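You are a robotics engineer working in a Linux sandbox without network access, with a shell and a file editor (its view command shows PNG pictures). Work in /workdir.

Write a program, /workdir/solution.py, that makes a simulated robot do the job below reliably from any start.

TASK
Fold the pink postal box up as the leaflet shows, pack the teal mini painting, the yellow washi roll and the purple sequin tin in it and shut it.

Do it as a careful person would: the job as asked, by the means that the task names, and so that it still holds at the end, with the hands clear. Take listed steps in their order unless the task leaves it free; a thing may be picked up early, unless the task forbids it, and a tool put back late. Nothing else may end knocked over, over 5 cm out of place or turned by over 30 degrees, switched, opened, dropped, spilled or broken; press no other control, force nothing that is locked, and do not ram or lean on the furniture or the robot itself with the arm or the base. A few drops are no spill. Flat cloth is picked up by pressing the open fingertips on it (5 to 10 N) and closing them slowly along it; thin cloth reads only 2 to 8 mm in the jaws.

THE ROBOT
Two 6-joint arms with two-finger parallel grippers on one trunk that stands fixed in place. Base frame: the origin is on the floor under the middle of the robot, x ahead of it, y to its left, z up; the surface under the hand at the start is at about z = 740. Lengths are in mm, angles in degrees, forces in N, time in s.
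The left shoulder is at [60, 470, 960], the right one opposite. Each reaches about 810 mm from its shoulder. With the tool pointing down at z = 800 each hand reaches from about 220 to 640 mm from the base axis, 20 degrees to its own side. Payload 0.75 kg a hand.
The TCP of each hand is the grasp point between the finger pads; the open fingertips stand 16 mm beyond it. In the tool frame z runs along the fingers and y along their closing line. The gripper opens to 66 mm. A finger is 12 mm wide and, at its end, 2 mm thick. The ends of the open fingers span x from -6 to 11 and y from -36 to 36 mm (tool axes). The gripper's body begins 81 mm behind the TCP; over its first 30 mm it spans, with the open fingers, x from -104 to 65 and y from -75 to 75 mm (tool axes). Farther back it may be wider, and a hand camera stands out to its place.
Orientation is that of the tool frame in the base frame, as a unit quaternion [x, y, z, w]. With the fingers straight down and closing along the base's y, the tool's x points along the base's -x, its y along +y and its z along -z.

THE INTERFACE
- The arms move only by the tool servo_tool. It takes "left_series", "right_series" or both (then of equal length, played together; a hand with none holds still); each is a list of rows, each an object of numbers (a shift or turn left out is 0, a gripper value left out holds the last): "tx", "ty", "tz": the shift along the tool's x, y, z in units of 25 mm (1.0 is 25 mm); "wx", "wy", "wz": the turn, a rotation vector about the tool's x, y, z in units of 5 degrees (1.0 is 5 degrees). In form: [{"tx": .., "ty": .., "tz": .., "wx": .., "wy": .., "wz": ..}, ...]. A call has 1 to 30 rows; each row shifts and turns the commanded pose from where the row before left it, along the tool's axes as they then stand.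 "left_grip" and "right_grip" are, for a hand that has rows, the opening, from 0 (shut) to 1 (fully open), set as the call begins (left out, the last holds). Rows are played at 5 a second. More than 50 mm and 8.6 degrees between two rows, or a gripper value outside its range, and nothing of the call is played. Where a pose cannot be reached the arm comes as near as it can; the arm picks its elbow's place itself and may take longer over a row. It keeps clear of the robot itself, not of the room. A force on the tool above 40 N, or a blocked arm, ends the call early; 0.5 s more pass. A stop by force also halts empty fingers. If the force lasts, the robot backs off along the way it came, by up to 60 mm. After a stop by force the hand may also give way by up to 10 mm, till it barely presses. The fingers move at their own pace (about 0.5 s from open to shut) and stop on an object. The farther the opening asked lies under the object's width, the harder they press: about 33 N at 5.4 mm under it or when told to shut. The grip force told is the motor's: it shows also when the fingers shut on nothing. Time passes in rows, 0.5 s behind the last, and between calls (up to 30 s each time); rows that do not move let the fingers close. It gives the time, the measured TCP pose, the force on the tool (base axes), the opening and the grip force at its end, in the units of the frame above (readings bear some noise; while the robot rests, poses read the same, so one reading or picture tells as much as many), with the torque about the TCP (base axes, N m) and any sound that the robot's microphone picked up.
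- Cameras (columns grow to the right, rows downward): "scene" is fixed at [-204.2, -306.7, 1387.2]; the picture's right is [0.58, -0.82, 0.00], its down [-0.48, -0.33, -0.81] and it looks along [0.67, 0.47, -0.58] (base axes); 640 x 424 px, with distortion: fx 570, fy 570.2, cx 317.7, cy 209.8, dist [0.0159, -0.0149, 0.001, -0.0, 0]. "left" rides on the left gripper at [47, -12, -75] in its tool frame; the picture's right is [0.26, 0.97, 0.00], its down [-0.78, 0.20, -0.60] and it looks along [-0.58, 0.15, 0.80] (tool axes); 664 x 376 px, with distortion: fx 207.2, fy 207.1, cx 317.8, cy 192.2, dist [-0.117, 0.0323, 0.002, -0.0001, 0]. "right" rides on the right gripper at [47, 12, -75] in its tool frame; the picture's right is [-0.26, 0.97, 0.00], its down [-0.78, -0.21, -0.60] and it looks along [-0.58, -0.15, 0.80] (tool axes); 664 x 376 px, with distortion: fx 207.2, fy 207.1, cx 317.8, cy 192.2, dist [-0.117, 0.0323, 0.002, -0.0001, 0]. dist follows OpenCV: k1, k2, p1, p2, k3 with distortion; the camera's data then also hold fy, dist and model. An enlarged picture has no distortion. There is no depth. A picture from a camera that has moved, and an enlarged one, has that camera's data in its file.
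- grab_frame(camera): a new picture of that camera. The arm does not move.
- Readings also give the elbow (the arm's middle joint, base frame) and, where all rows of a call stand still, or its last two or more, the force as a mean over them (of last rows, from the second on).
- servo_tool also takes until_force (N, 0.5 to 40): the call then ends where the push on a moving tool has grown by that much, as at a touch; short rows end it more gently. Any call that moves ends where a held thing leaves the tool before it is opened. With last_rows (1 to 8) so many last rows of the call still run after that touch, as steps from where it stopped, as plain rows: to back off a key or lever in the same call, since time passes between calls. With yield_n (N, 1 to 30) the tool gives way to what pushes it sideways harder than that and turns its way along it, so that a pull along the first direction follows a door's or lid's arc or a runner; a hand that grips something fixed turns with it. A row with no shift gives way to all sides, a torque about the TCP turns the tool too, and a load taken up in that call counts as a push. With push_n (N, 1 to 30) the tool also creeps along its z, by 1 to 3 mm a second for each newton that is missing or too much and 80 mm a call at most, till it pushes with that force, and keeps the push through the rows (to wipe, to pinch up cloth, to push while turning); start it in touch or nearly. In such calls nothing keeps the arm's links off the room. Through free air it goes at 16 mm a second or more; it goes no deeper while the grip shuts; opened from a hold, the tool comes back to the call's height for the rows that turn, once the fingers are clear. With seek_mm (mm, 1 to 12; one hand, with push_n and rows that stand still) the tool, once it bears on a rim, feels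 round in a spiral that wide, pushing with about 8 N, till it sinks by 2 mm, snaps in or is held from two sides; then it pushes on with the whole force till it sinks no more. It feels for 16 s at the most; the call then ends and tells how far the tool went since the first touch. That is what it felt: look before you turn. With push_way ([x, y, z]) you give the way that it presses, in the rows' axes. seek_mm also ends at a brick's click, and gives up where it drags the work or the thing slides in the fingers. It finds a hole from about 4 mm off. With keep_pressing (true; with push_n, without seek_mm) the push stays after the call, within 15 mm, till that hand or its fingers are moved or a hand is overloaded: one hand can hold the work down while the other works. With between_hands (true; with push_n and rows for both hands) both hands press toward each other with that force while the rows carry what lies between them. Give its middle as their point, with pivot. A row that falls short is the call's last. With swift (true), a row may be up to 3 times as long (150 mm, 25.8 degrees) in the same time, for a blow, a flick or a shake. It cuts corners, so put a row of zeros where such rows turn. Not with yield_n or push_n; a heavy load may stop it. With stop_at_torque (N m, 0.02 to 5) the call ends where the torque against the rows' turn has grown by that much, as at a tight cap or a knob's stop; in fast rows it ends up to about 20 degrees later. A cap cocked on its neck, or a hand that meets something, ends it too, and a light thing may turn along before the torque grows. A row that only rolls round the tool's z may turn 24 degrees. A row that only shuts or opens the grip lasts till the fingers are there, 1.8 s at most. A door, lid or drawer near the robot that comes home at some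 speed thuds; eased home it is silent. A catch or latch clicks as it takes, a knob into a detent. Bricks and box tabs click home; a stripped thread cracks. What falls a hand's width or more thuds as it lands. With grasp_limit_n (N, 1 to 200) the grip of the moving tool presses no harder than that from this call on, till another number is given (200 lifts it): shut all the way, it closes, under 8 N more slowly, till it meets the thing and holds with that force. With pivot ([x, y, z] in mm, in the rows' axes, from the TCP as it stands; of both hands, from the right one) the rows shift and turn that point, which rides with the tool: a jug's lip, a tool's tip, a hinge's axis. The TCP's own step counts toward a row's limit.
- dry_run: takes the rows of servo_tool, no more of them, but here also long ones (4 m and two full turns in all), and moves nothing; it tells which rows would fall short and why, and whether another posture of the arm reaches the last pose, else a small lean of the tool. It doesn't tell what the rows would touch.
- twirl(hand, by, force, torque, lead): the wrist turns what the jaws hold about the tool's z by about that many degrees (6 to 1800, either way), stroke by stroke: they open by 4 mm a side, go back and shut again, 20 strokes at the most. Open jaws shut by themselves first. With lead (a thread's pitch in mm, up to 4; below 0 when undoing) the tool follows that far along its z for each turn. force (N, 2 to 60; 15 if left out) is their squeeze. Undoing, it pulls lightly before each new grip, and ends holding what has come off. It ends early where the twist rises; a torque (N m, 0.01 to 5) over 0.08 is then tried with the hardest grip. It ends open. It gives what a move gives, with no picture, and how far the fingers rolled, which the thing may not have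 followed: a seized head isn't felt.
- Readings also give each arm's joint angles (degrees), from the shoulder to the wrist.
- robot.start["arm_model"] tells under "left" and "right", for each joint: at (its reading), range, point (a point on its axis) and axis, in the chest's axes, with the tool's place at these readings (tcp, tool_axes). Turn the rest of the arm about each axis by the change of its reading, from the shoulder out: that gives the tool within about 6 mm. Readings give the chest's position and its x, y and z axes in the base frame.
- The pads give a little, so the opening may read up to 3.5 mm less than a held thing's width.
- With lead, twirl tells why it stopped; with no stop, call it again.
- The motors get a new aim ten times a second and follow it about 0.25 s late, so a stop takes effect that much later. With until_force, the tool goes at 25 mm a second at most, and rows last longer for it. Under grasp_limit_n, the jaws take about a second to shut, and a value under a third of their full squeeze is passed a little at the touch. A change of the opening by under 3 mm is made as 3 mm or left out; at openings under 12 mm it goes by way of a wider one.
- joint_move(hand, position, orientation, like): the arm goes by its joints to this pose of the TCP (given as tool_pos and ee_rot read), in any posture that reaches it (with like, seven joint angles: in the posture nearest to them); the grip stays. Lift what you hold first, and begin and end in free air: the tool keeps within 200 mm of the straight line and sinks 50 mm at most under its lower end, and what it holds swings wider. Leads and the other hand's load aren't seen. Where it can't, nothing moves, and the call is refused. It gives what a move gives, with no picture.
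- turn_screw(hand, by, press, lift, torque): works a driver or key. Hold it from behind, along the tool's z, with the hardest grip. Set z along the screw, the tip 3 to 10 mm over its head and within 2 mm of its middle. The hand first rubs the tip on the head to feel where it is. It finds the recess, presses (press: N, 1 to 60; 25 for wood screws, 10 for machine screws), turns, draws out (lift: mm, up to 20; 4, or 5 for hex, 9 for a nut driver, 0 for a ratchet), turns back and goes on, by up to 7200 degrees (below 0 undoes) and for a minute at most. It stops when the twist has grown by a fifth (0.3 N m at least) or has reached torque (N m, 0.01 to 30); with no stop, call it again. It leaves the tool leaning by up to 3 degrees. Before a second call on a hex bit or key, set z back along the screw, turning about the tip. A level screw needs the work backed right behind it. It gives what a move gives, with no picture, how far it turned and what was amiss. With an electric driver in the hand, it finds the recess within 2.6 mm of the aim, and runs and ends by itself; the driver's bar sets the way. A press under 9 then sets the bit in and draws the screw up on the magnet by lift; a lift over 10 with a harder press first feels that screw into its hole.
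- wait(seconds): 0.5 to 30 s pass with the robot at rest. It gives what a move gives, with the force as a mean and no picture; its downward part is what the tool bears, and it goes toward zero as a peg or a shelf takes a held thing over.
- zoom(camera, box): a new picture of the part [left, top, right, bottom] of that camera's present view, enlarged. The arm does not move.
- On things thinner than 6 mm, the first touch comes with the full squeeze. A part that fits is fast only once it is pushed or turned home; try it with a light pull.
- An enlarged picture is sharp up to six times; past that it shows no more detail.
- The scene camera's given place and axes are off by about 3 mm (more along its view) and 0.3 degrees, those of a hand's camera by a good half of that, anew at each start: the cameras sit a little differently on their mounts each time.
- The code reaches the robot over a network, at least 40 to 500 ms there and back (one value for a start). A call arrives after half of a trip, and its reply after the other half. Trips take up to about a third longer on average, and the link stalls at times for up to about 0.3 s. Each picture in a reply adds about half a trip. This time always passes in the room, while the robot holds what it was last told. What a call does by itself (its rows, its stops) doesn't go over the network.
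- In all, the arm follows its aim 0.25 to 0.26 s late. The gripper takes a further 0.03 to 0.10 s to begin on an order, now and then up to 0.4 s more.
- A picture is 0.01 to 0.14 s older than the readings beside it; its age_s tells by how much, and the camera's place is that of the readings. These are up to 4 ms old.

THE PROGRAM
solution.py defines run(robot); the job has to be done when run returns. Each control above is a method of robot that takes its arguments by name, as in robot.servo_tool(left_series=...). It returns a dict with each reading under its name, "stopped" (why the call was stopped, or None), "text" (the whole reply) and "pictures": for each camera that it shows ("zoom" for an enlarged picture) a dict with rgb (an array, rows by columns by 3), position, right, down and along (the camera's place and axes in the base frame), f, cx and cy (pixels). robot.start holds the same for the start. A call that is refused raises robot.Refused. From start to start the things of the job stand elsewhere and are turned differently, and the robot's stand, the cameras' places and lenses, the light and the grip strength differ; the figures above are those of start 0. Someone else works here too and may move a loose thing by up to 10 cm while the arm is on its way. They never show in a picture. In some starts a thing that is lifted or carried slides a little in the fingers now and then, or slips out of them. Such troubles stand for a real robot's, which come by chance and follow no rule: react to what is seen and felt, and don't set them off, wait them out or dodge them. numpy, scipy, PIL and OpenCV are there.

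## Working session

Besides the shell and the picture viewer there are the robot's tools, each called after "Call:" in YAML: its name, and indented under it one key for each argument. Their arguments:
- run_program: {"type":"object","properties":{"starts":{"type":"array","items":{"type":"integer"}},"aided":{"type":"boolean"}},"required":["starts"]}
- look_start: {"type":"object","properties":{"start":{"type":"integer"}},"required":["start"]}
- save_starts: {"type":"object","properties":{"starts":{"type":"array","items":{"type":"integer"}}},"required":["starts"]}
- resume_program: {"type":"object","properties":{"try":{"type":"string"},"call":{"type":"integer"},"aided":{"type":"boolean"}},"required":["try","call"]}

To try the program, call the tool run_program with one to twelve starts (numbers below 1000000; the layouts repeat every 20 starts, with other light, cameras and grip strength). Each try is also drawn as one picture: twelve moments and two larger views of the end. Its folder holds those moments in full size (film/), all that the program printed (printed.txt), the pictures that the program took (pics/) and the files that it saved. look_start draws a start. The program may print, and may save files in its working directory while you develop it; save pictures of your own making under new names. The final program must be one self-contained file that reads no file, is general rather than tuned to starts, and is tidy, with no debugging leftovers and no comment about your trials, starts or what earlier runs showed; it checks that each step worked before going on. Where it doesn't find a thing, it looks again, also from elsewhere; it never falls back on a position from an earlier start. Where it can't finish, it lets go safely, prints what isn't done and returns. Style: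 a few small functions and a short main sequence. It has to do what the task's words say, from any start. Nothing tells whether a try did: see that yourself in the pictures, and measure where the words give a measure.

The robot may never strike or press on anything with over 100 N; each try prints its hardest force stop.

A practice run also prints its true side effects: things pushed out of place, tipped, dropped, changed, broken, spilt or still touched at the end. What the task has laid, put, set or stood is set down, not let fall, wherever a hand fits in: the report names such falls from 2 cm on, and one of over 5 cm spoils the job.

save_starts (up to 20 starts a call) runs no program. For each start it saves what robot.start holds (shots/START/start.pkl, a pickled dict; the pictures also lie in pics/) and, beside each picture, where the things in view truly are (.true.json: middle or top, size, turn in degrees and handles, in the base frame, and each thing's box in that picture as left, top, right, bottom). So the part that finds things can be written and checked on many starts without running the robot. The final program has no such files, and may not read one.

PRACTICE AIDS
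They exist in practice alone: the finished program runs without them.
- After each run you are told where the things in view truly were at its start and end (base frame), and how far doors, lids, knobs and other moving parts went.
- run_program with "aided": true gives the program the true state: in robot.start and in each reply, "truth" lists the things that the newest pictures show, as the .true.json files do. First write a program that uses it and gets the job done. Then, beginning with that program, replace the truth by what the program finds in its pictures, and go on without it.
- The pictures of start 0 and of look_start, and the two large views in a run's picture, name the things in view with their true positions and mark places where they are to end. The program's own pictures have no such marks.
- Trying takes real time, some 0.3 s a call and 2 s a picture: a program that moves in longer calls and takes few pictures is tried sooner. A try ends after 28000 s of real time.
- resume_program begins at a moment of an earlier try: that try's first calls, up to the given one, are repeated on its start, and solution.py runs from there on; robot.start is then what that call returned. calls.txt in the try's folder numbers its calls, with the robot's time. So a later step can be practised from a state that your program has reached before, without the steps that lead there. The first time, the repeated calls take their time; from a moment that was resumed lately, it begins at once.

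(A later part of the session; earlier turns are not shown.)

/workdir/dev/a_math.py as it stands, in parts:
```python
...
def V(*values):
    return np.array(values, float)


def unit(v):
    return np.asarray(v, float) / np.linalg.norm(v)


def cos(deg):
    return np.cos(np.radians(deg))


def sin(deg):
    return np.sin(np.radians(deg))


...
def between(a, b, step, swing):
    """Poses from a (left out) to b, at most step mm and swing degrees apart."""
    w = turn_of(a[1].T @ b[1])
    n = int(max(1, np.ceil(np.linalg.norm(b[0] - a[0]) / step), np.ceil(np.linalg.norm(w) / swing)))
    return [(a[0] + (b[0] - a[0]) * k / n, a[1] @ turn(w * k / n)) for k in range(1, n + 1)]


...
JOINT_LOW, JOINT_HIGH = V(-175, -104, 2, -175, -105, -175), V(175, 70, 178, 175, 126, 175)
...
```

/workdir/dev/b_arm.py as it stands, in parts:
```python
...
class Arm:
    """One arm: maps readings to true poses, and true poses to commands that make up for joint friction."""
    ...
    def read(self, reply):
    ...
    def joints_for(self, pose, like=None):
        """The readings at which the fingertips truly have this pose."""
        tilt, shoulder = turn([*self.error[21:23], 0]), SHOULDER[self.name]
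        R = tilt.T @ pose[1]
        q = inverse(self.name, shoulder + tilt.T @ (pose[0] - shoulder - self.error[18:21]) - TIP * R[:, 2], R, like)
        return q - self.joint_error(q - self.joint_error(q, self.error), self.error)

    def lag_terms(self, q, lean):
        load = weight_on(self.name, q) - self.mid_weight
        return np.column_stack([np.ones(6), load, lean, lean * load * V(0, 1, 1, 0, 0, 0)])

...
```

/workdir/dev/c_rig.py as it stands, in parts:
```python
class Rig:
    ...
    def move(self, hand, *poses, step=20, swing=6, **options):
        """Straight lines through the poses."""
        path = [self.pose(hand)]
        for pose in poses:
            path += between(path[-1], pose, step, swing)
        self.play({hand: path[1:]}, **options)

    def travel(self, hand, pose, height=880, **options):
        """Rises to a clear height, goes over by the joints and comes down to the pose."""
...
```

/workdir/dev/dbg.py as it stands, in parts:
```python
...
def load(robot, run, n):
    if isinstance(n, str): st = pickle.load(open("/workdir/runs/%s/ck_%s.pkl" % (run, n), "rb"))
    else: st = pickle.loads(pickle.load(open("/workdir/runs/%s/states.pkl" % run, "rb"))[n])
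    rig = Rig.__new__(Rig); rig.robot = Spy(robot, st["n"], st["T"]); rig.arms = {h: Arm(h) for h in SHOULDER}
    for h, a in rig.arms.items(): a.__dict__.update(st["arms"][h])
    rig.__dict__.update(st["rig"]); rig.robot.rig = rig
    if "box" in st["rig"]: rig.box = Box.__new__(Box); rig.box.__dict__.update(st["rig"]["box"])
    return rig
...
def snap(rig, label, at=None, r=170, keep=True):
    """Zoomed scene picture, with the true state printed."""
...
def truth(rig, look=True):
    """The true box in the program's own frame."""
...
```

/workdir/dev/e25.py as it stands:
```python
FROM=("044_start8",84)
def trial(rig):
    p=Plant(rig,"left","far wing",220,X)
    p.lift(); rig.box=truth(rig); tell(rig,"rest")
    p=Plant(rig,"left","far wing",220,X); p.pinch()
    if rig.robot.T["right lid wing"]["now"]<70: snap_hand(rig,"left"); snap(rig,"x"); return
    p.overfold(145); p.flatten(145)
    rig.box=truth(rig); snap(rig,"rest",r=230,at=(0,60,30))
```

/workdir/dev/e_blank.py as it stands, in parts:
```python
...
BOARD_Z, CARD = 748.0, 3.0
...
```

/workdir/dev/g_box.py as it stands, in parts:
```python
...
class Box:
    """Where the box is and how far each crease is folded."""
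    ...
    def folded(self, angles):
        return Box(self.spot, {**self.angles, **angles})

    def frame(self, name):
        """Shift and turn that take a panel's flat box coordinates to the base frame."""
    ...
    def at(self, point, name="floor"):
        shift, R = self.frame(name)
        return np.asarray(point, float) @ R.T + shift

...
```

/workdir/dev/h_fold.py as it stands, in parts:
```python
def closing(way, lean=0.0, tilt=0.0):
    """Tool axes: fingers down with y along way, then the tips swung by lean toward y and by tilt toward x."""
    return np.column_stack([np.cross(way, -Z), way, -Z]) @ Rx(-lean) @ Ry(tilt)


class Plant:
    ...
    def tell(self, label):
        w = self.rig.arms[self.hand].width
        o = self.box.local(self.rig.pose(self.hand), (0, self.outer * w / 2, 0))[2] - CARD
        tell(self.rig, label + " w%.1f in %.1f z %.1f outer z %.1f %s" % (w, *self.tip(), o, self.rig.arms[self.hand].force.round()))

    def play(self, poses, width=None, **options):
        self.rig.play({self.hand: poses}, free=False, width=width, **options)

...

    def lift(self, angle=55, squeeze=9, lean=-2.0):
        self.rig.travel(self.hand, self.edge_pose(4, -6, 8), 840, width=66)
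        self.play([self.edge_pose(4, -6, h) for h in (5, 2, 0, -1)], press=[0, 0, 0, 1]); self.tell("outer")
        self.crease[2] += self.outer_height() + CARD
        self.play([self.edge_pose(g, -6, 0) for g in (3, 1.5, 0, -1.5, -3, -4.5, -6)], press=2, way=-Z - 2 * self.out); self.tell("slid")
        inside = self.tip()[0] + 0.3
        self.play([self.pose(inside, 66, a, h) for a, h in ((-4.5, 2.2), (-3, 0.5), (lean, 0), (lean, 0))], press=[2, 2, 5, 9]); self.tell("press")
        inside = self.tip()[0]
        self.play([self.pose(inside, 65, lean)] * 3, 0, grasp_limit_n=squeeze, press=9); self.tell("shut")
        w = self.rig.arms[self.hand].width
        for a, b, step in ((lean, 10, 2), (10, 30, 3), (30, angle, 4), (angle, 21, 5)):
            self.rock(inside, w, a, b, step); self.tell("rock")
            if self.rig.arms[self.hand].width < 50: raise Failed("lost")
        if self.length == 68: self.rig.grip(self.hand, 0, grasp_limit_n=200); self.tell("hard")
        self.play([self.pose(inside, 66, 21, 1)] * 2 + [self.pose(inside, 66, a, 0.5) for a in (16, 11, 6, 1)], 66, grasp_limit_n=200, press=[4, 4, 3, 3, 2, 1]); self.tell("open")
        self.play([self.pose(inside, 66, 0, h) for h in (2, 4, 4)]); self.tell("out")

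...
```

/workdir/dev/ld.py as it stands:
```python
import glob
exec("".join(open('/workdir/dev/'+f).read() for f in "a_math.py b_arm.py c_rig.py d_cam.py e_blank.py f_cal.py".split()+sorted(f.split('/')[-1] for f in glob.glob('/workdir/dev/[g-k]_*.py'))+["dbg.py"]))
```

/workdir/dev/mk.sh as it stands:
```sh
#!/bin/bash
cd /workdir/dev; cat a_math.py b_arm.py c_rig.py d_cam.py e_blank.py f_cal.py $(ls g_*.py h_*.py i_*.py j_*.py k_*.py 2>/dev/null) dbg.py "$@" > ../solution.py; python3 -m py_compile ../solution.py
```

Call:
resume_program:
  try: "047_start8"
  call: 89
  aided: true

```text
start 8: the program ran to its end; ended at 179 s after 9 calls; force stops 0; side effects: order box right dust is still touched; picture: runs/048_start8/film.png
truly, at the start (base frame, mm): pink postal box middle [405.0, 254.0, 749.0], turned 0.0 degrees; teal mini painting middle [356.0, -155.0, 756.0], turned -39.0 degrees; pink postal box inside top [405.0, 256.0, 751.0], turned 0.0 degrees; yellow washi roll middle [383.0, -64.0, 756.0], turned -38.0 degrees; purple sequin tin middle [522.0, -116.0, 756.0], turned -164.0 degrees; pink postal box left side middle [299.0, 254.0, 749.0], turned to -0.0 degrees (shut 90.0, open 0.0); parcel project board middle [390.0, 261.0, 744.0], turned -90.0 degrees; pink postal box left front ear middle [300.0, 161.0, 749.0], turned to -0.0 degrees (shut 90.0, open 0.0); pink postal box front wall middle [406.0, 153.0, 749.0], turned to -0.0 degrees (shut 90.0, open 0.0); pink postal box wall top middle [406.0, 114.0, 749.0], turned to 0.0 degrees (shut 90.0, open 0.0); pink postal box inner wall middle [407.0, 76.0, 749.0], turned to 0.0 degrees (shut 90.0, open 0.0); pink postal box left back ear middle [298.0, 346.0, 749.0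], turned to 0.0 degrees (shut 90.0, open 0.0); pink postal box back wall middle [405.0, 356.0, 749.0], turned to -0.0 degrees (shut 90.0, open 0.0); pink postal box right side middle [512.0, 255.0, 749.0], turned to -0.0 degrees (shut 90.0, open 0.0); pink postal box right front ear middle [513.0, 163.0, 749.0], turned to -0.0 degrees (shut 90.0, open 0.0); pink postal box right back ear middle [511.0, 348.0, 749.0], turned to 0.0 degrees (shut 90.0, open 0.0)
truly, at the end (base frame, mm): pink postal box middle [398.0, 264.0, 749.0], turned 2.0 degrees; teal mini painting middle [356.0, -155.0, 756.0], turned -39.0 degrees; pink postal box inside top [398.0, 266.0, 751.0], turned 2.0 degrees; yellow washi roll middle [383.0, -64.0, 756.0], turned -38.0 degrees; purple sequin tin middle [522.0, -116.0, 756.0], turned -164.0 degrees; pink postal box right lid wing middle [480.0, 468.0, 762.0], turned to 31.9 degrees (shut 90.0, open 0.0); pink postal box lid middle [392.0, 463.0, 749.0], turned to 0.0 degrees (shut 90.0, open 0.0); pink postal box lid flap middle [389.0, 554.0, 749.0], turned to 0.2 degrees (shut 90.0, open 0.0); pink postal box right back ear middle [480.0, 360.0, 782.0], turned to -1.1 degrees (shut 90.0, open 0.0); pink postal box back wall middle [395.0, 366.0, 749.0], turned to -0.0 degrees (shut 90.0, open 0.0); pink postal box left lid wing middle [300.0, 463.0, 750.0], turned to 0.4 degrees (shut 90.0, open 0.0); pink postal box left back ear middle [309.0, 355.0, 781.0], turned to 0.1 degrees (shut 90.0, open 0.0); pink postal box right side middle [482.0, 267.0, 782.0], turned to 68.3 degrees (shut 90.0, open 0.0); parcel project board middle [390.0, 261.0, 744.0], turned -90.0 degrees; pink postal box left side middle [312.0, 262.0, 781.0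], turned to 65.4 degrees (shut 90.0, open 0.0); pink postal box right front ear middle [485.0, 174.0, 782.0], turned to -1.1 degrees (shut 90.0, open 0.0)
truly, parts that move: pink postal box left side turns from 90 (shut) to 0 (open) degrees: -0 at the start, -0 to 66 on the way, 65.4 at the end; pink postal box left front ear turns from 90 (shut) to 0 (open) degrees: -0 at the start, -0 to 0.2 on the way, 0.2 at the end; pink postal box front wall turns from 90 (shut) to 0 (open) degrees: -0 at the start, -0 to -0 on the way, -0 at the end; pink postal box wall top turns from 90 (shut) to 0 (open) degrees: 0 at the start, 0 to 0 on the way, 0 at the end; pink postal box inner wall turns from 90 (shut) to 0 (open) degrees: 0 at the start, 0 to 0 on the way, 0 at the end; pink postal box left back ear turns from 90 (shut) to 0 (open) degrees: 0 at the start, 0 to 0.1 on the way, 0.1 at the end; pink postal box back wall turns from 90 (shut) to 0 (open) degrees: -0 at the start, -0 to -0 on the way, -0 at the end; pink postal box right side turns from 90 (shut) to 0 (open) degrees: -0 at the start, -0 to 68.3 on the way, 68.3 at the end
2 rock 1.4 wing 4.4 w 63.6 F 12.7 [11.7 -0. ] depth 1.7 [22.  0. 10.]
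6 rock 5.2 wing 8.5 w 63.6 F 11.9 [12.7 -0. ] depth 1.9 [22.  1. 10.]
10 rock 9.3 wing 12.8 w 63.5 F 11.1 [12.8 -0.1] depth 2.0 [22.  1. 10.]
14 rock 13.3 wing 15.7 w 59.3 F 12.9 [11.2  0.3] depth 1.2 [20.  1. 10.]
18 rock 17.1 wing 19.6 w 59.3 F 13.0 [11.5  0.4] depth 1.3 [19.  0.  9.]
22 rock 21.0 wing 23.4 w 59.1 F 12.1 [11.7  0.6] depth 1.1 [18.  1. 12.]
26 rock 25.2 wing 27.7 w 59.1 F 12.4 [12.   0.9] depth 1.0 [16.  1. 11.]
30 rock 29.1 wing 31.5 w 59.1 F 12.4 [12.   0.7] depth 1.2 [7. 2. 5.]
   [98] left hand out of reach, approached as far as the arm can: row 2 (row 2: joint 6 at its end (1 is at the shoulder); short by 4.0 mm and 1.0 degrees)
  File "solution.py", line 629, in play
    self.rig.play({self.hand: poses}, free=False, width=width, **options)
    ~~~~~~~~~~~~~^^^^^^^^^^^^^^^^^^^^^^^^^^^^^^^^^^^^^^^^^^^^^^^^^^^^^^^^
  File "solution.py", line 771, in play_saved
    STATES[self.robot.n] = state_of(self); return _play(self, *a, **k)
                                                  ~~~~~^^^^^^^^^^^^^^^
  File "solution.py", line 277, in play
    raise Failed("a pose was out of reach")
<run_path>.Failed: a pose was out of reach

END call 98 real 25 s
```

```bash
cd /workdir/dev; sed -i 's/squeeze=9/squeeze=14/' h_fold.py; sed -i 's/220,X/220,-X/g' e25.py; ./mk.sh e25.py
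```

```text
(no output)
```

Call:
resume_program:
  try: "044_start8"
  call: 84
  aided: true

```text
start 8: the program ran to its end; ended at 175 s after 8 calls; force stops 0; side effects: none; picture: runs/049_start8/film.png
truly, at the start (base frame, mm): pink postal box middle [405.0, 254.0, 749.0], turned 0.0 degrees; teal mini painting middle [356.0, -155.0, 756.0], turned -39.0 degrees; pink postal box inside top [405.0, 256.0, 751.0], turned 0.0 degrees; yellow washi roll middle [383.0, -64.0, 756.0], turned -38.0 degrees; purple sequin tin middle [522.0, -116.0, 756.0], turned -164.0 degrees; pink postal box left side middle [299.0, 254.0, 749.0], turned to -0.0 degrees (shut 90.0, open 0.0); parcel project board middle [390.0, 261.0, 744.0], turned -90.0 degrees; pink postal box left front ear middle [300.0, 161.0, 749.0], turned to -0.0 degrees (shut 90.0, open 0.0); pink postal box front wall middle [406.0, 153.0, 749.0], turned to -0.0 degrees (shut 90.0, open 0.0); pink postal box wall top middle [406.0, 114.0, 749.0], turned to 0.0 degrees (shut 90.0, open 0.0); pink postal box inner wall middle [407.0, 76.0, 749.0], turned to 0.0 degrees (shut 90.0, open 0.0); pink postal box left back ear middle [298.0, 346.0, 749.0], turned to 0.0 degrees (shut 90.0, open 0.0); pink postal box back wall middle [405.0, 356.0, 749.0], turned to -0.0 degrees (shut 90.0, open 0.0); pink postal box right side middle [512.0, 255.0, 749.0], turned to -0.0 degrees (shut 90.0, open 0.0); pink postal box right front ear middle [513.0, 163.0, 749.0], turned to -0.0 degrees (shut 90.0, open 0.0); pink postal box right back ear middle [511.0, 348.0, 749.0], turned to 0.0 degrees (shut 90.0, open 0.0)
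truly, at the end (base frame, mm): pink postal box middle [398.0, 264.0, 749.0], turned 1.0 degrees; teal mini painting middle [356.0, -155.0, 756.0], turned -39.0 degrees; pink postal box inside top [398.0, 266.0, 751.0], turned 1.0 degrees; yellow washi roll middle [383.0, -64.0, 756.0], turned -38.0 degrees; purple sequin tin middle [522.0, -116.0, 756.0], turned -164.0 degrees; pink postal box right lid wing middle [485.0, 467.0, 752.0], turned to 5.5 degrees (shut 90.0, open 0.0); pink postal box lid middle [393.0, 462.0, 749.0], turned to 0.0 degrees (shut 90.0, open 0.0); pink postal box lid flap middle [391.0, 554.0, 750.0], turned to 0.2 degrees (shut 90.0, open 0.0); pink postal box right back ear middle [481.0, 359.0, 782.0], turned to -1.1 degrees (shut 90.0, open 0.0); pink postal box back wall middle [396.0, 366.0, 749.0], turned to -0.0 degrees (shut 90.0, open 0.0); pink postal box left lid wing middle [301.0, 463.0, 750.0], turned to 0.4 degrees (shut 90.0, open 0.0); pink postal box left back ear middle [310.0, 355.0, 781.0], turned to 0.1 degrees (shut 90.0, open 0.0); pink postal box right side middle [482.0, 266.0, 782.0], turned to 68.2 degrees (shut 90.0, open 0.0); parcel project board middle [390.0, 261.0, 744.0], turned -90.0 degrees; pink postal box left side middle [312.0, 262.0, 781.0], turned to 65.4 degrees (shut 90.0, open 0.0); pink postal box right front ear middle [485.0, 173.0, 782.0], turned to -1.1 degrees (shut 90.0, open 0.0)
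truly, parts that move: pink postal box left side turns from 90 (shut) to 0 (open) degrees: -0 at the start, -0 to 66 on the way, 65.4 at the end; pink postal box left front ear turns from 90 (shut) to 0 (open) degrees: -0 at the start, -0 to 0.2 on the way, 0.2 at the end; pink postal box front wall turns from 90 (shut) to 0 (open) degrees: -0 at the start, -0 to -0 on the way, -0 at the end; pink postal box wall top turns from 90 (shut) to 0 (open) degrees: 0 at the start, 0 to 0 on the way, 0 at the end; pink postal box inner wall turns from 90 (shut) to 0 (open) degrees: 0 at the start, 0 to 0 on the way, 0 at the end; pink postal box left back ear turns from 90 (shut) to 0 (open) degrees: 0 at the start, 0 to 0.1 on the way, 0.1 at the end; pink postal box back wall turns from 90 (shut) to 0 (open) degrees: -0 at the start, -0 to -0 on the way, -0 at the end; pink postal box right side turns from 90 (shut) to 0 (open) degrees: -0 at the start, -0 to 68.3 on the way, 68.2 at the end
[87] outer w65.5 in -0.2 z 3.0 outer z -3.5 [-2.  1.  8.] | 404 265 750 y0 t0 | Ln=66 Rf=68
[88] slid w65.9 in 9.7 z 3.9 outer z -3.5 [19.  1.  1.] | 403 265 749 y1 t0 | Ln=66 Rf=68
[89] press w65.5 in 9.7 z -0.3 outer z -3.0 [ 8.  0. 18.] | 403 265 749 y1 t0 | Ln=66 Rf=68
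[90] shut w64.8 in 9.8 z -0.2 outer z -3.1 [ 8.  0. 15.] | 403 265 749 y1 t0 | Ln=66 Rf=68
[91] rock w62.9 in 13.5 z 0.5 outer z 10.2 [19. -0.  9.] | 400 264 749 y1 t0 | Ln=66 Rf=68 wf=13
[92] rock w27.7 in 7.0 z 2.2 outer z 14.3 [3. 3. 1.] | 398 264 749 y1 t0 | Ln=65 Rf=68 wf=6
    try: trial(rig)
         ~~~~~^^^^^
  File "solution.py", line 805, in trial
    p.lift(); rig.box=truth(rig); tell(rig,"rest")
    ~~~~~~^^
  File "solution.py", line 655, in lift
    if self.rig.arms[self.hand].width < 50: raise Failed("lost")
                                            ^^^^^^^^^^^^^^^^^^^^
<run_path>.Failed: lost

END call 92 real 17 s
```

```bash
cd /workdir/dev; cat >> g_box.py <<'E'

    def pinch(self, name, point, toward, face=1, back=0.0):
        """The hand's pose with the fingertips on both faces of a panel at a point, pointing along it as told."""
        R = self.frame(name)[1]
        y, z = face * R[:, 2], R @ unit(toward)
        return self.at((*point, CARD / 2), name) - back * z, np.column_stack([np.cross(y, z), y, z])
E
python3 - <<'E'
s=open('b_arm.py').read()
s=s.replace('''    def lag_terms(''','''    def margin(self, poses):
        """The least angle that any joint has left to its end on a path; the stretched elbow counts as an end."""
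        q, least = None, np.inf
        for pose in poses:
            q = self.joints_for(pose, q)
            least = min(least, *(q - JOINT_LOW), *(JOINT_HIGH - q), q[2] - 14)
        return least

    def lag_terms(''')
open('b_arm.py','w').write(s)
E
cat > i_tray.py <<'E'


SIGN = {"near": -1, "far": 1, "front": -1, "back": 1}


def raised(pose, height):
    return pose[0] + height * Z, pose[1]


def hold_down(rig, hand, pose, press=11):
    rig.travel(hand, raised(pose, 6), width=66)
    rig.play({hand: [raised(pose, 2), pose, pose]}, free=False, press=[0, press / 2, press])


def hold_front(rig):
    poses = [rig.box.pose((0, -190, CARD), closing(X, 0, tilt)) for tilt in (22, 28, 34, 38)]
    hold_down(rig, "right", next((p for p in poses if rig.arms["right"].margin([p]) > 12), poses[-1]))


def fold_ear(rig, side, end, angle):
    name, s, arm = "%s %s ear" % (side, end), SIGN[side], rig.arms["left"]

    def held(a, face, wall=90):
        return rig.box.folded({side + " side": wall, name: a}).pinch(name, (121 * s, 108 * SIGN[end]), -s * X, face)

    first, rest = rig.box.angles[name], 0.6 * angle - 8
    face = max((1, -1), key=lambda f: arm.margin([held(a, f) for a in np.linspace(first, angle, 20)]))
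    print(name, face, arm.margin([held(a, face) for a in np.linspace(first, angle, 20)]))
    over = held(first, face, rig.box.angles[side + " side"])[0], held(first, face)[1]
    rig.travel("left", over, 855, width=36, grasp_limit_n=200)
    rig.play({"left": between(over, held(first, face), 5, 5)}, free=False, width=0); tell(rig, "pinch %.1f" % arm.width, "left")
    for a, b in ((first, 90), (90, angle), (angle, rest)):
        rig.play({"left": [held(c, face) for c in np.linspace(a, b, int(abs(b - a) / 8) + 2)[1:]]}, free=False); tell(rig, "roll %.1f" % arm.width, "left")
    rig.play({"left": [held(rest, face)] * 2 + [raised(held(rest, face), h) for h in (15, 35, 55)]}, width=24)
E
cat > e27.py <<'E'
FROM=("044_start8",84)
def trial(rig):
    hold_front(rig); tell(rig,"hold","right")
    for side,end,a in (("near","front",145),("far","front",145),("far","back",165),("near","back",165)):
        fold_ear(rig,side,end,a); rig.box=truth(rig)
    snap(rig,"rest",r=230)
E
./mk.sh e27.py
```

```text
(no output)
```

Call:
resume_program:
  try: "044_start8"
  call: 84
  aided: true

```text
start 8: the program ran to its end; ended at 230 s after 32 calls; force stops 0; side effects: order box inner is still touched; picture: runs/050_start8/film.png
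truly, at the start (base frame, mm): pink postal box middle [405.0, 254.0, 749.0], turned 0.0 degrees; teal mini painting middle [356.0, -155.0, 756.0], turned -39.0 degrees; pink postal box inside top [405.0, 256.0, 751.0], turned 0.0 degrees; yellow washi roll middle [383.0, -64.0, 756.0], turned -38.0 degrees; purple sequin tin middle [522.0, -116.0, 756.0], turned -164.0 degrees; pink postal box left side middle [299.0, 254.0, 749.0], turned to -0.0 degrees (shut 90.0, open 0.0); parcel project board middle [390.0, 261.0, 744.0], turned -90.0 degrees; pink postal box left front ear middle [300.0, 161.0, 749.0], turned to -0.0 degrees (shut 90.0, open 0.0); pink postal box front wall middle [406.0, 153.0, 749.0], turned to -0.0 degrees (shut 90.0, open 0.0); pink postal box wall top middle [406.0, 114.0, 749.0], turned to 0.0 degrees (shut 90.0, open 0.0); pink postal box inner wall middle [407.0, 76.0, 749.0], turned to 0.0 degrees (shut 90.0, open 0.0); pink postal box left back ear middle [298.0, 346.0, 749.0], turned to 0.0 degrees (shut 90.0, open 0.0); pink postal box back wall middle [405.0, 356.0, 749.0], turned to -0.0 degrees (shut 90.0, open 0.0); pink postal box right side middle [512.0, 255.0, 749.0], turned to -0.0 degrees (shut 90.0, open 0.0); pink postal box right front ear middle [513.0, 163.0, 749.0], turned to -0.0 degrees (shut 90.0, open 0.0); pink postal box right back ear middle [511.0, 348.0, 749.0], turned to 0.0 degrees (shut 90.0, open 0.0)
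truly, at the end (base frame, mm): pink postal box middle [404.0, 265.0, 750.0], turned 0.0 degrees; teal mini painting middle [356.0, -155.0, 756.0], turned -39.0 degrees; pink postal box inside top [404.0, 266.0, 751.0], turned 0.0 degrees; yellow washi roll middle [383.0, -64.0, 756.0], turned -38.0 degrees; purple sequin tin middle [522.0, -116.0, 756.0], turned -164.0 degrees; pink postal box inner wall middle [405.0, 86.0, 749.0], turned to 0.4 degrees (shut 90.0, open 0.0); pink postal box wall top middle [405.0, 124.0, 749.0], turned to 0.2 degrees (shut 90.0, open 0.0); pink postal box left back ear middle [346.0, 332.0, 793.0], turned to 82.8 degrees (shut 90.0, open 0.0); pink postal box front wall middle [405.0, 163.0, 750.0], turned to -0.9 degrees (shut 90.0, open 0.0); pink postal box right back ear middle [459.0, 332.0, 792.0], turned to 83.4 degrees (shut 90.0, open 0.0); pink postal box left side middle [319.0, 265.0, 782.0], turned to 66.6 degrees (shut 90.0, open 0.0); pink postal box back wall middle [404.0, 366.0, 749.0], turned to 0.3 degrees (shut 90.0, open 0.0); pink postal box right front ear middle [461.0, 193.0, 793.0], turned to 73.5 degrees (shut 90.0, open 0.0); pink postal box left front ear middle [345.0, 193.0, 793.0], turned to 72.8 degrees (shut 90.0, open 0.0); parcel project board middle [390.0, 261.0, 744.0], turned -90.0 degrees; pink postal box right side middle [487.0, 265.0, 783.0], turned to 70.7 degrees (shut 90.0, open 0.0)
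truly, parts that move: pink postal box left side turns from 90 (shut) to 0 (open) degrees: -0 at the start, -0 to 90 on the way, 66.6 at the end; pink postal box left front ear turns from 90 (shut) to 0 (open) degrees: -0 at the start, -0.9 to 143.8 on the way, 72.8 at the end; pink postal box front wall turns from 90 (shut) to 0 (open) degrees: -0 at the start, -4.2 to 0.6 on the way, -0.9 at the end; pink postal box wall top turns from 90 (shut) to 0 (open) degrees: 0 at the start, -0.1 to 1.3 on the way, 0.2 at the end; pink postal box inner wall turns from 90 (shut) to 0 (open) degrees: 0 at the start, 0 to 2 on the way, 0.4 at the end; pink postal box left back ear turns from 90 (shut) to 0 (open) degrees: 0 at the start, 0 to 159.8 on the way, 82.8 at the end; pink postal box back wall turns from 90 (shut) to 0 (open) degrees: -0 at the start, -2 to 1.4 on the way, 0.3 at the end; pink postal box right side turns from 90 (shut) to 0 (open) degrees: -0 at the start, -0 to 91.7 on the way, 70.7 at the end
[87] hold | 404 265 749 y0 t0 | Ln=66 Rf=68 [   0.2 -189.6    2.7] [ 8.  9. 15.]
near front ear 1 42.986776694623416
[89] pinch 1.7 | 404 265 750 y0 t0 | Ln=89 Rf=68 [ -73.3 -107.6   49.7] [-7.  5.  2.]
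[90] roll 1.7 | 404 265 749 y0 t0 | Ln=90 Rf=68 efn=89 [-28.  -64.   49.7] [ 10. -10.  -4.]
[91] roll 1.7 | 404 265 749 y0 t0 | Ln=90 Rf=68 efn=144 [-46.3 -28.   49.6] [  9. -11.  -5.]
[92] roll 1.7 | 404 265 750 y0 t0 | Ln=90 Rf=68 efn=79 [-28.9 -71.7  50.4] [-12.   7.   2.]
far front ear 1 27.13521613657725
[96] pinch 1.7 | 404 265 753 y0 t2 | Ln=65 Rf=90 efn=73 B=-2 [  71.2 -110.5   46.4] [ 21. -15.  -4.]
[97] roll 1.7 | 404 265 750 y0 t0 | Ln=65 Rf=92 efn=73 eff=90 [ 23.9 -63.2  45.9] [ 12. -10.  -6.]
[98] roll 1.7 | 404 265 752 y0 t1 | Ln=65 Rf=91 efn=73 eff=145 F=-4 I=2 [ 43.9 -24.8  49.4] [-16.   8.   0.]
[99] roll 1.7 | 404 265 754 y0 t0 | Ln=65 Rf=91 efn=73 eff=80 F=-3 I=2 [ 24.9 -71.8  49.7] [-16.  10.   1.]
far back ear -1 40.00323784185049
[103] pinch 1.9 | 404 265 751 y0 t1 | Ln=65? Rf=89 efn=73 eff=74 ebf=-2 F=-4 I=2 [ 73.5 108.6  49.8] [14. -4. -2.]
[104] roll 1.9 | 405 265 750 y0 t1 | Ln=65 Rf=91 efn=73 eff=74 ebf=89 [25.2 63.9 50.3] [-14.   4.   0.]
[105] roll 2.1 | 405 265 750 y0 t1 | Ln=65 Rf=89 efn=73 eff=74 ebf=162 [57.8 19.7 52.2] [-17.   5.   3.]
[106] roll 1.7 | 405 265 749 y0 t0 | Ln=65 Rf=90 efn=73 eff=74 ebf=91 [26.6 62.2 51.3] [ 7. -6. -1.]
near back ear -1 45.49322762727229
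[110] pinch 1.7 | 404 265 750 y0 t0 | Ln=90 Rf=71? efn=73 eff=74 ebf=83 [-72.6 108.8  50.6] [-13.   3.   2.]
[111] roll 1.7 | 404 265 751 y0 t0 | Ln=90 Rf=71 efn=73 eff=74 ebn=89 ebf=83 [-26.7  63.6  51.5] [-10.   4.   1.]
[112] roll 2.1 | 404 265 750 y0 t0 | Ln=89 Rf=71 efn=73 eff=74 ebn=160 ebf=83 [-57.9  19.6  51.6] [11. -7. -6.]
[113] roll 1.7 | 404 265 750 y0 t0 | Ln=90 Rf=71 efn=73 eff=74 ebn=91 ebf=83 [-26.9  61.9  51.1] [13. -8. -6.]
[116] rest | 404 265 750 y0 t0 | Ln=67 Rf=71 efn=73 eff=74 ebn=83 ebf=83
END call 116 real 100 s
```

View /workdir/runs/050_start8/sheet.png

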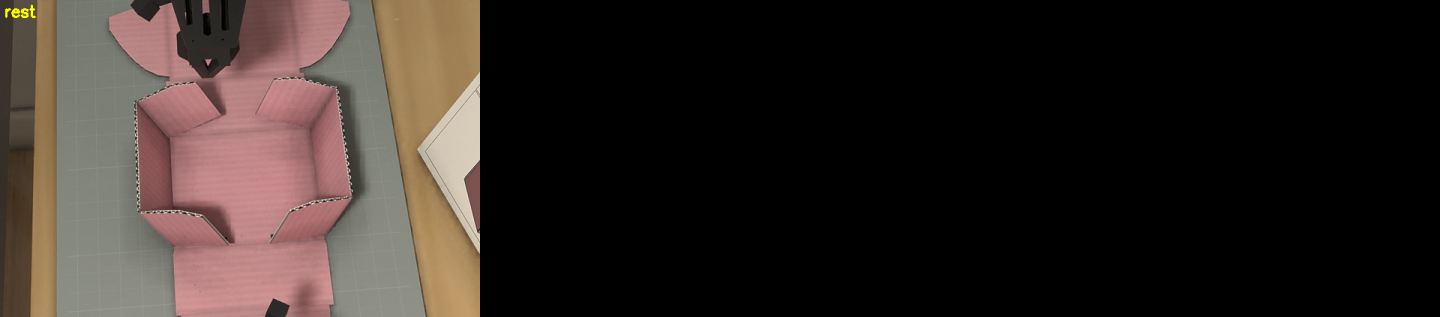

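```bash
cd /workdir/dev; cat >> i_tray.py <<'E'


def side_grip(box, wall=90):
    return box.folded({"far side": wall}).pinch("far side", (117, 5), (-cos(35), -sin(35), 0))


def curl_pose(box, wall, curl, width, lean, tilt=0.0, reach=45, at=10):
    """The right hand with its leading fingertip on the outer face of the inner wall."""
    point = Box((0, 0, 0), {"front": wall, "top": curl, "inner": curl}).at((at, -143.5 - reach, 0), "inner") - BOARD_Z * Z
    return box.pose(point, closing(-Y, -lean, tilt), (0, -width / 2, 0))


def roll_front(rig, spot):
    L, R = rig.arms["left"], rig.arms["right"]
    rig.move("right", raised(rig.pose("right"), 60))
    there = Box(spot, rig.box.angles)
    rig.travel("right", there.pose((10, -250, 60), closing(-Y, -48)), 820, width=0)
    over = side_grip(rig.box, rig.box.angles["far side"])[0], side_grip(rig.box)[1]
    rig.travel("left", over, 855, width=36, grasp_limit_n=200)
    rig.play({"left": between(over, side_grip(rig.box), 5, 5)}, free=False, width=0); tell(rig, "pinch %.1f" % L.width, "left")
    rig.move("left", raised(side_grip(rig.box), 55), raised(side_grip(there), 55))
    rig.box = there
    rig.move("right", there.pose((10, -240, 27), closing(-Y, -48)), there.pose((10, -198, 27), closing(-Y, -48))); snap(rig, "under", r=260, at=(0, -60, 30))
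    steps = np.linspace(0, 1, 11)
    rig.play({"left": [raised(side_grip(there), 55 * (1 - s)) for s in steps],
              "right": [raised(curl_pose(there, 45 * s, 11 * s, 0, 48, reach=52), 45 * (1 - s)) for s in steps]}, free=False); snap(rig, "45", r=200, at=(0, -60, 30))
    rig.play({"left": [side_grip(there)] * 2}, free=False, press=6)
    rig.play({"right": [curl_pose(there, w, w / 4, min(66, 6 * (w - 45)), 48 - (w - 45) / 6) for w in np.linspace(49, 92, 11)]}, free=False, width=66); snap(rig, "92", r=200, at=(0, -60, 30))
    rig.play({"right": [curl_pose(there, 92, c, 66, 40) for c in np.linspace(25, 48, 9)]}, free=False); snap(rig, "48", r=160, at=(0, -60, 30))
    for first, last in ((48, 56), (56, 64), (64, 72), (72, 80), (80, 90)):
        span = lambda c: min(66, 7 + 2 * 45 * cos(c) + 3 * sin(c))
        rig.play({"right": [curl_pose(there, 91, c, span(c), 89 - c) for c in np.linspace(first, last, 4)[1:]]}, free=False, width=span(last) * (last < 90))
        print(R.width, rig.reply["right_grip_force"], R.force, L.force); snap(rig, str(last), r=140, at=(0, -50, 30))
E
cat > e28.py <<'E'
FROM=("050_start8",116)
def trial(rig):
    roll_front(rig,V(395,55,0))
E
./mk.sh e28.py
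```

```text
(no output)
```

Call:
resume_program:
  try: "050_start8"
  call: 116
  aided: true

```text
start 8: the program ran to its end; ended at 254 s after 11 calls; force stops 0; side effects: order box inner is still touched; order box right side is still touched; picture: runs/051_start8/film.png
truly, at the start (base frame, mm): pink postal box middle [405.0, 254.0, 749.0], turned 0.0 degrees; teal mini painting middle [356.0, -155.0, 756.0], turned -39.0 degrees; pink postal box inside top [405.0, 256.0, 751.0], turned 0.0 degrees; yellow washi roll middle [383.0, -64.0, 756.0], turned -38.0 degrees; purple sequin tin middle [522.0, -116.0, 756.0], turned -164.0 degrees; pink postal box left side middle [299.0, 254.0, 749.0], turned to -0.0 degrees (shut 90.0, open 0.0); parcel project board middle [390.0, 261.0, 744.0], turned -90.0 degrees; pink postal box left front ear middle [300.0, 161.0, 749.0], turned to -0.0 degrees (shut 90.0, open 0.0); pink postal box front wall middle [406.0, 153.0, 749.0], turned to -0.0 degrees (shut 90.0, open 0.0); pink postal box wall top middle [406.0, 114.0, 749.0], turned to 0.0 degrees (shut 90.0, open 0.0); pink postal box inner wall middle [407.0, 76.0, 749.0], turned to 0.0 degrees (shut 90.0, open 0.0); pink postal box left back ear middle [298.0, 346.0, 749.0], turned to 0.0 degrees (shut 90.0, open 0.0); pink postal box back wall middle [405.0, 356.0, 749.0], turned to -0.0 degrees (shut 90.0, open 0.0); pink postal box right side middle [512.0, 255.0, 749.0], turned to -0.0 degrees (shut 90.0, open 0.0); pink postal box right front ear middle [513.0, 163.0, 749.0], turned to -0.0 degrees (shut 90.0, open 0.0); pink postal box right back ear middle [511.0, 348.0, 749.0], turned to 0.0 degrees (shut 90.0, open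 0.0)
truly, at the end (base frame, mm): pink postal box middle [394.0, 60.0, 749.0], turned -1.0 degrees; teal mini painting middle [355.0, -155.0, 756.0], turned -39.0 degrees; pink postal box inside top [394.0, 61.0, 751.0], turned -1.0 degrees; yellow washi roll middle [383.0, -64.0, 756.0], turned -38.0 degrees; purple sequin tin middle [522.0, -116.0, 756.0], turned -164.0 degrees; pink postal box right side middle [466.0, 59.0, 785.0], turned to 90.0 degrees (shut 90.0, open 0.0); pink postal box inner wall middle [394.0, 1.0, 860.0], turned to 6.4 degrees (shut 90.0, open 0.0); pink postal box wall top middle [394.0, -7.0, 823.0], turned to 7.2 degrees (shut 90.0, open 0.0); pink postal box right back ear middle [437.0, 126.0, 784.0], turned to 83.3 degrees (shut 90.0, open 0.0); pink postal box front wall middle [394.0, -7.0, 785.0], turned to 89.2 degrees (shut 90.0, open 0.0); pink postal box right front ear middle [436.0, -4.0, 784.0], turned to 89.6 degrees (shut 90.0, open 0.0); pink postal box left front ear middle [332.0, -3.0, 794.0], turned to 90.1 degrees (shut 90.0, open 0.0); pink postal box back wall middle [396.0, 161.0, 749.0], turned to 0.0 degrees (shut 90.0, open 0.0); pink postal box left back ear middle [333.0, 127.0, 794.0], turned to 82.6 degrees (shut 90.0, open 0.0); pink postal box left side middle [306.0, 61.0, 780.0], turned to 61.9 degrees (shut 90.0, open 0.0); pink postal box right lid wing middle [488.0, 260.0, 750.0], turned to 1.4 degrees (shut 90.0, open 0.0)
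truly, parts that move: pink postal box left side turns from 90 (shut) to 0 (open) degrees: -0 at the start, -0 to 90 on the way, 61.9 at the end; pink postal box left front ear turns from 90 (shut) to 0 (open) degrees: -0 at the start, -0.9 to 143.8 on the way, 90.1 at the end; pink postal box front wall turns from 90 (shut) to 0 (open) degrees: -0 at the start, -4.2 to 89.2 on the way, 89.2 at the end; pink postal box wall top turns from 90 (shut) to 0 (open) degrees: 0 at the start, -0.1 to 9.2 on the way, 7.2 at the end; pink postal box inner wall turns from 90 (shut) to 0 (open) degrees: 0 at the start, 0 to 8.3 on the way, 6.4 at the end; pink postal box left back ear turns from 90 (shut) to 0 (open) degrees: 0 at the start, 0 to 159.8 on the way, 82.6 at the end; pink postal box back wall turns from 90 (shut) to 0 (open) degrees: -0 at the start, -2 to 1.4 on the way, 0 at the end; pink postal box right side turns from 90 (shut) to 0 (open) degrees: -0 at the start, -0 to 91.7 on the way, 90 at the end
[120] pinch 1.7 | 406 265 750 y1 t0 | Ln=66 Rf=90 efn=73 eff=73 ebn=83 ebf=83 [72.6  6.3 45.3] [15. -1. -4.]
[123] under | 399 63 785 y-1 t17 | Ln=66 Rf=74 efn=73 eff=73 ebn=83 ebf=83
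[125] 45 | 395 60 750 y-1 t0 | Ln=66 Rf=90 efn=73 eff=87 ebn=83 ebf=83 F=48 T=9 I=8
   [127] right hand out of reach, approached as far as the arm can: row 9 (row 9: joint 6 at its end (1 is at the shoulder); short by 11.0 mm and 1.0 degrees)
  File "solution.py", line 765, in roll_front
    rig.play({"right": [curl_pose(there, w, w / 4, min(66, 6 * (w - 45)), 48 - (w - 45) / 6) for w in np.linspace(49, 92, 11)]}, free=False, width=66); snap(rig, "92", r=200, at=(0, -60, 30))
    ~~~~~~~~^^^^^^^^^^^^^^^^^^^^^^^^^^^^^^^^^^^^^^^^^^^^^^^^^^^^^^^^^^^^^^^^^^^^^^^^^^^^^^^^^^^^^^^^^^^^^^^^^^^^^^^^^^^^^^^^^^^^^^^^^^^^^^^^^^^^^^^^^^
  File "solution.py", line 852, in play_saved
    STATES[self.robot.n] = state_of(self); return _play(self, *a, **k)
                                                  ~~~~~^^^^^^^^^^^^^^^
  File "solution.py", line 285, in play
    raise Failed("a pose was out of reach")
<run_path>.Failed: a pose was out of reach

END call 127 real 130 s
```

```bash
cd /workdir/dev; cat > t13.py <<'E'
exec(open('ld.py').read())
a=Arm("right")
for spot in ((395,40,0),(395,100,0),(385,155,0)):
  b=Box(spot)
  for way in (-1,1):
    for tilt in (0,20,35):
      out=[]
      for wall,c,w,lean in ((0,0,0,48),(45,11,0,48),(92,23,66,40),(92,48,66,40),(91,64,49,25),(91,80,25,9),(91,90,10,-1)):
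        point = Box((0, 0, 0), {"front": wall, "top": c, "inner": c}).at((10, -143.5 - 45, 0), "inner") - BOARD_Z * Z
        p=b.pose(point, closing(way*Y, way*lean, -way*tilt), (0, way*w / 2, 0))
        q=a.joints_for(p); out.append("%d(%d,%d,%d)"%(a.margin([p]),q[2],q[4],q[5]))
      print(spot[:2],way,tilt,*out)
E
python3 t13.py; python3 - <<'E'
import json
for s in range(20):
    d=json.load(open('/workdir/shots/%d/pics/000_scene.true.json'%s)); d=d if isinstance(d,list) else d['things']
    T={t['name']:t for t in d}
    for c in ('left','right'):
        e=json.load(open('/workdir/shots/%d/pics/000_%s.true.json'%(s,c))); e=e if isinstance(e,list) else e['things']
        for t in e: T.setdefault(t['name'],t)
    print(s,[int(v) for v in T['pink postal box']['centre'][:2]],*["%s %d,%d z%d y%d t%d"%(n[:4],*T[n]['centre'],T[n]['yaw'],T[n]['tilt']) if n in T else n+'?' for n in ('teal mini painting','yellow washi roll','purple sequin tin')],sep=' | ')
E
```

```text
(395, 40) -1 0 30(111,42,130) 18(107,41,156) 0(89,37,-174) -2(86,34,-177) 26(77,42,-148) 19(62,60,-132) 14(51,73,-127)
(395, 40) -1 20 34(125,36,89) 48(120,21,117) -1(102,8,-176) 15(99,6,159) 31(90,19,-114) 26(78,40,-108) 22(70,54,-109)
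(395, 40) -1 35 2(130,45,64) -3(126,24,61) 40(106,13,6) 33(103,15,16) 31(95,20,-49) 27(86,36,-78) 23(79,47,-87)
(395, 40) 1 0 30(111,42,-49) 43(107,41,-23) 34(89,37,5) 29(86,34,2) 26(77,42,31) 19(62,60,47) 14(51,73,52)
(395, 40) 1 20 34(125,36,-90) 48(120,21,-62) 40(102,8,3) 33(99,6,-20) 31(90,19,65) 26(78,40,71) 22(70,54,70)
(395, 40) 1 35 2(130,45,-115) -3(126,24,-118) 1(106,13,-173) 11(103,15,-163) 31(95,20,130) 27(86,36,101) 23(79,47,92)
(395, 100) -1 0 28(104,38,137) 10(98,38,164) 13(75,38,-161) 11(72,36,-163) 16(58,49,-139) 5(34,73,-126) -5(11,93,-124)
(395, 100) -1 20 31(117,30,91) 43(111,15,124) 33(88,11,-135) 27(85,8,-137) 23(74,28,-109) 16(58,51,-109) 9(45,66,-111)
(395, 100) -1 35 -2(121,38,61) 12(115,19,50) 32(92,14,-24) 26(88,15,-14) 23(79,26,-64) 17(67,45,-85) 13(57,57,-94)
(395, 100) 1 0 28(104,38,-42) 38(98,38,-15) 27(75,38,18) 21(72,36,16) 16(58,49,40) 5(34,73,53) -5(11,93,55)
(395, 100) 1 20 31(117,30,-88) 43(111,15,-55) 33(88,11,44) 27(85,8,42) 23(74,28,70) 16(58,51,70) 9(45,66,68)
(395, 100) 1 35 -2(121,38,-118) 12(115,19,-129) 19(92,14,155) 9(88,15,165) 23(79,26,115) 17(67,45,94) 13(57,57,85)
(385, 155) -1 0 25(98,34,144) 1(90,35,173) 20(61,41,-149) 14(56,39,-150) 4(35,59,-130) -5(11,84,-122) -5(11,93,-120)
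(385, 155) -1 20 26(109,24,92) 39(102,9,134) 26(75,17,-115) 20(71,15,-113) 14(56,37,-106) 1(28,66,-110) -7(11,83,-114)
(385, 155) -1 35 8(112,32,56) 33(105,16,31) 25(78,19,-45) 19(73,19,-40) 14(61,34,-74) 6(43,56,-92) -4(20,74,-104)
(385, 155) 1 0 25(98,34,-35) 33(90,35,-6) 20(61,41,30) 14(56,39,29) 4(35,59,49) -5(11,84,57) -5(11,93,59)
(385, 155) 1 20 26(109,24,-87) 39(102,9,-45) 26(75,17,64) 20(71,15,66) 14(56,37,73) 1(28,66,69) -7(11,83,65)
(385, 155) 1 35 8(112,32,-123) 26(105,16,-148) 25(78,19,134) 19(73,19,139) 14(61,34,105) 6(43,56,87) -4(20,74,75)
0 | [420, 243] | teal 411,-80 z756 y-3 t0 | yell 310,-14 z756 y-49 t0 | purp 381,-186 z752 y-7 t14
1 | [405, 175] | teal 544,-137 z756 y-18 t0 | yell 309,-152 z756 y83 t0 | purp 502,-5 z756 y-164 t0
2 | [464, 196] | teal 567,-118 z756 y-128 t0 | yell 578,19 z756 y-15 t0 | purp 459,-77 z756 y-126 t0
3 | [406, 126] | teal 530,-172 z756 y134 t0 | yell 316,-191 z756 y122 t0 | purp 452,-272 z756 y-128 t0
4 | [457, 131] | teal 581,-217 z756 y-52 t0 | yell 563,-99 z756 y-47 t0 | purp 399,-202 z756 y160 t0
5 | [455, 266] | teal 389,-133 z756 y-173 t0 | yell 382,11 z756 y11 t0 | purp 355,-57 z756 y83 t0
6 | [456, 88] | teal 528,-248 z756 y-18 t0 | yell 607,-195 z756 y98 t0 | purp 344,-131 z756 y-107 t0
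7 | [407, 137] | teal 304,-144 z756 y95 t0 | yell 456,-269 z756 y-95 t0 | purp 442,-175 z756 y77 t0
8 | [405, 254] | teal 356,-155 z756 y-39 t0 | yell 383,-64 z756 y-38 t0 | purp 522,-116 z756 y-164 t0
9 | [360, 220] | teal 316,-201 z754 y-110 t11 | yell 352,-104 z756 y89 t0 | purp 485,-137 z756 y-167 t0
10 | [358, 238] | teal 402,-25 z756 y-95 t0 | yell 353,-100 z756 y103 t0 | purp 428,-187 z752 y37 t16
11 | [357, 182] | teal 474,-97 z756 y-101 t0 | yell 274,-185 z756 y154 t0 | purp 427,-181 z756 y17 t0
12 | [413, 68] | teal 472,-270 z756 y-38 t0 | yell 556,-235 z756 y-40 t0 | purp 323,-183 z756 y-18 t0
13 | [404, 235] | teal 315,-33 z756 y-24 t0 | yell 510,60 z756 y2 t0 | purp 458,-110 z756 y47 t0
14 | [399, 179] | teal 409,-229 z756 y132 t0 | yell 499,-200 z756 y83 t0 | purp 562,-122 z753 y-13 t18
15 | [420, 93] | teal 433,-330 z754 y26 t9 | yell 451,-193 z756 y-12 t0 | purp 344,-188 z756 y-44 t0
16 | [406, 261] | teal 527,-29 z756 y-43 t0 | yell 310,74 z756 y-155 t0 | purp 384,-133 z756 y171 t0
17 | [350, 184] | teal 435,-219 z756 y-100 t0 | yell 511,-120 z753 y-16 t17 | purp 309,-106 z756 y-25 t0
18 | [453, 237] | teal 413,-121 z756 y126 t0 | yell 563,-103 z756 y164 t0 | purp 362,-36 z756 y-64 t0
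19 | [370, 293] | teal 474,-48 z756 y-106 t0 | yell 512,37 z756 y109 t0 | purp 481,103 z756 y-151 t0
```

View /workdir/runs/051_start8/sheet.png

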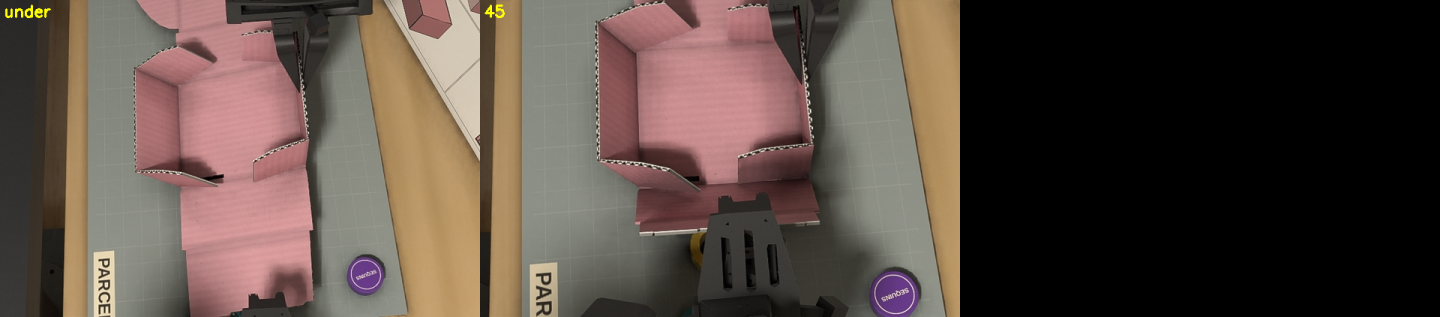

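```bash
cd /workdir/dev; python3 - <<'E'
s=open('i_tray.py').read()
s=s.replace("closing(-Y, -lean, tilt), (0, -width / 2, 0))","closing(Y, lean, -22 * (1 - lean / 48)), (0, width / 2, 0))").replace("closing(-Y, -48)","closing(Y, 48)")
s=s.replace("""    over = side_grip(rig.box, rig.box.angles["far side"])[0], side_grip(rig.box)[1]
    rig.travel("left", over, 855, width=36, grasp_limit_n=200)
    rig.play({"left": between(over, side_grip(rig.box), 5, 5)}, free=False, width=0); tell(rig, "pinch %.1f" % L.width, "left")
    rig.move("left", raised(side_grip(rig.box), 55), raised(side_grip(there), 55))
""","""    rest = rig.box.angles["far side"]
    rig.travel("left", side_grip(rig.box, rest, 45), 855, width=36, grasp_limit_n=200)
    rig.move("left", side_grip(rig.box, rest))
    rig.play({"left": between(side_grip(rig.box, rest), side_grip(rig.box, rest + 3), 5, 1)}, free=False, width=0); tell(rig, "pinch %.1f" % L.width, "left")
    rig.move("left", raised(side_grip(rig.box, rest), 55), raised(side_grip(there, rest), 55))
""")
s=s.replace("def side_grip(box, wall=90):","def side_grip(box, wall=90, back=0.0):").replace("-sin(35), 0))","-sin(35), 0), 1, back)")
s=s.replace("raised(side_grip(there), 55 * (1 - s))","raised(side_grip(there, rest + s * (78 - rest)), 55 * (1 - s))").replace("[side_grip(there)] * 2","[side_grip(there, 78)] * 2")
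s=s.replace("""np.linspace(first, last, 4)[1:]]}, free=False, width=span(last) * (last < 90))
""","""np.linspace(first, last, 4)[1:]]}, free=False, width=span(last) * (last < 90))
        if last == 64: rig.play({"left": [side_grip(there, a) for a in (82, 85, 88)]}, free=False, press=6)
""")
s=s.replace("""; snap(rig, "under", r=260, at=(0, -60, 30))""","; tell(rig,'under')").replace("""snap(rig, "45", r=200, at=(0, -60, 30))""","tell(rig,'45')")
open('i_tray.py','w').write(s)
E
./mk.sh e28.py
```

```text
(no output)
```

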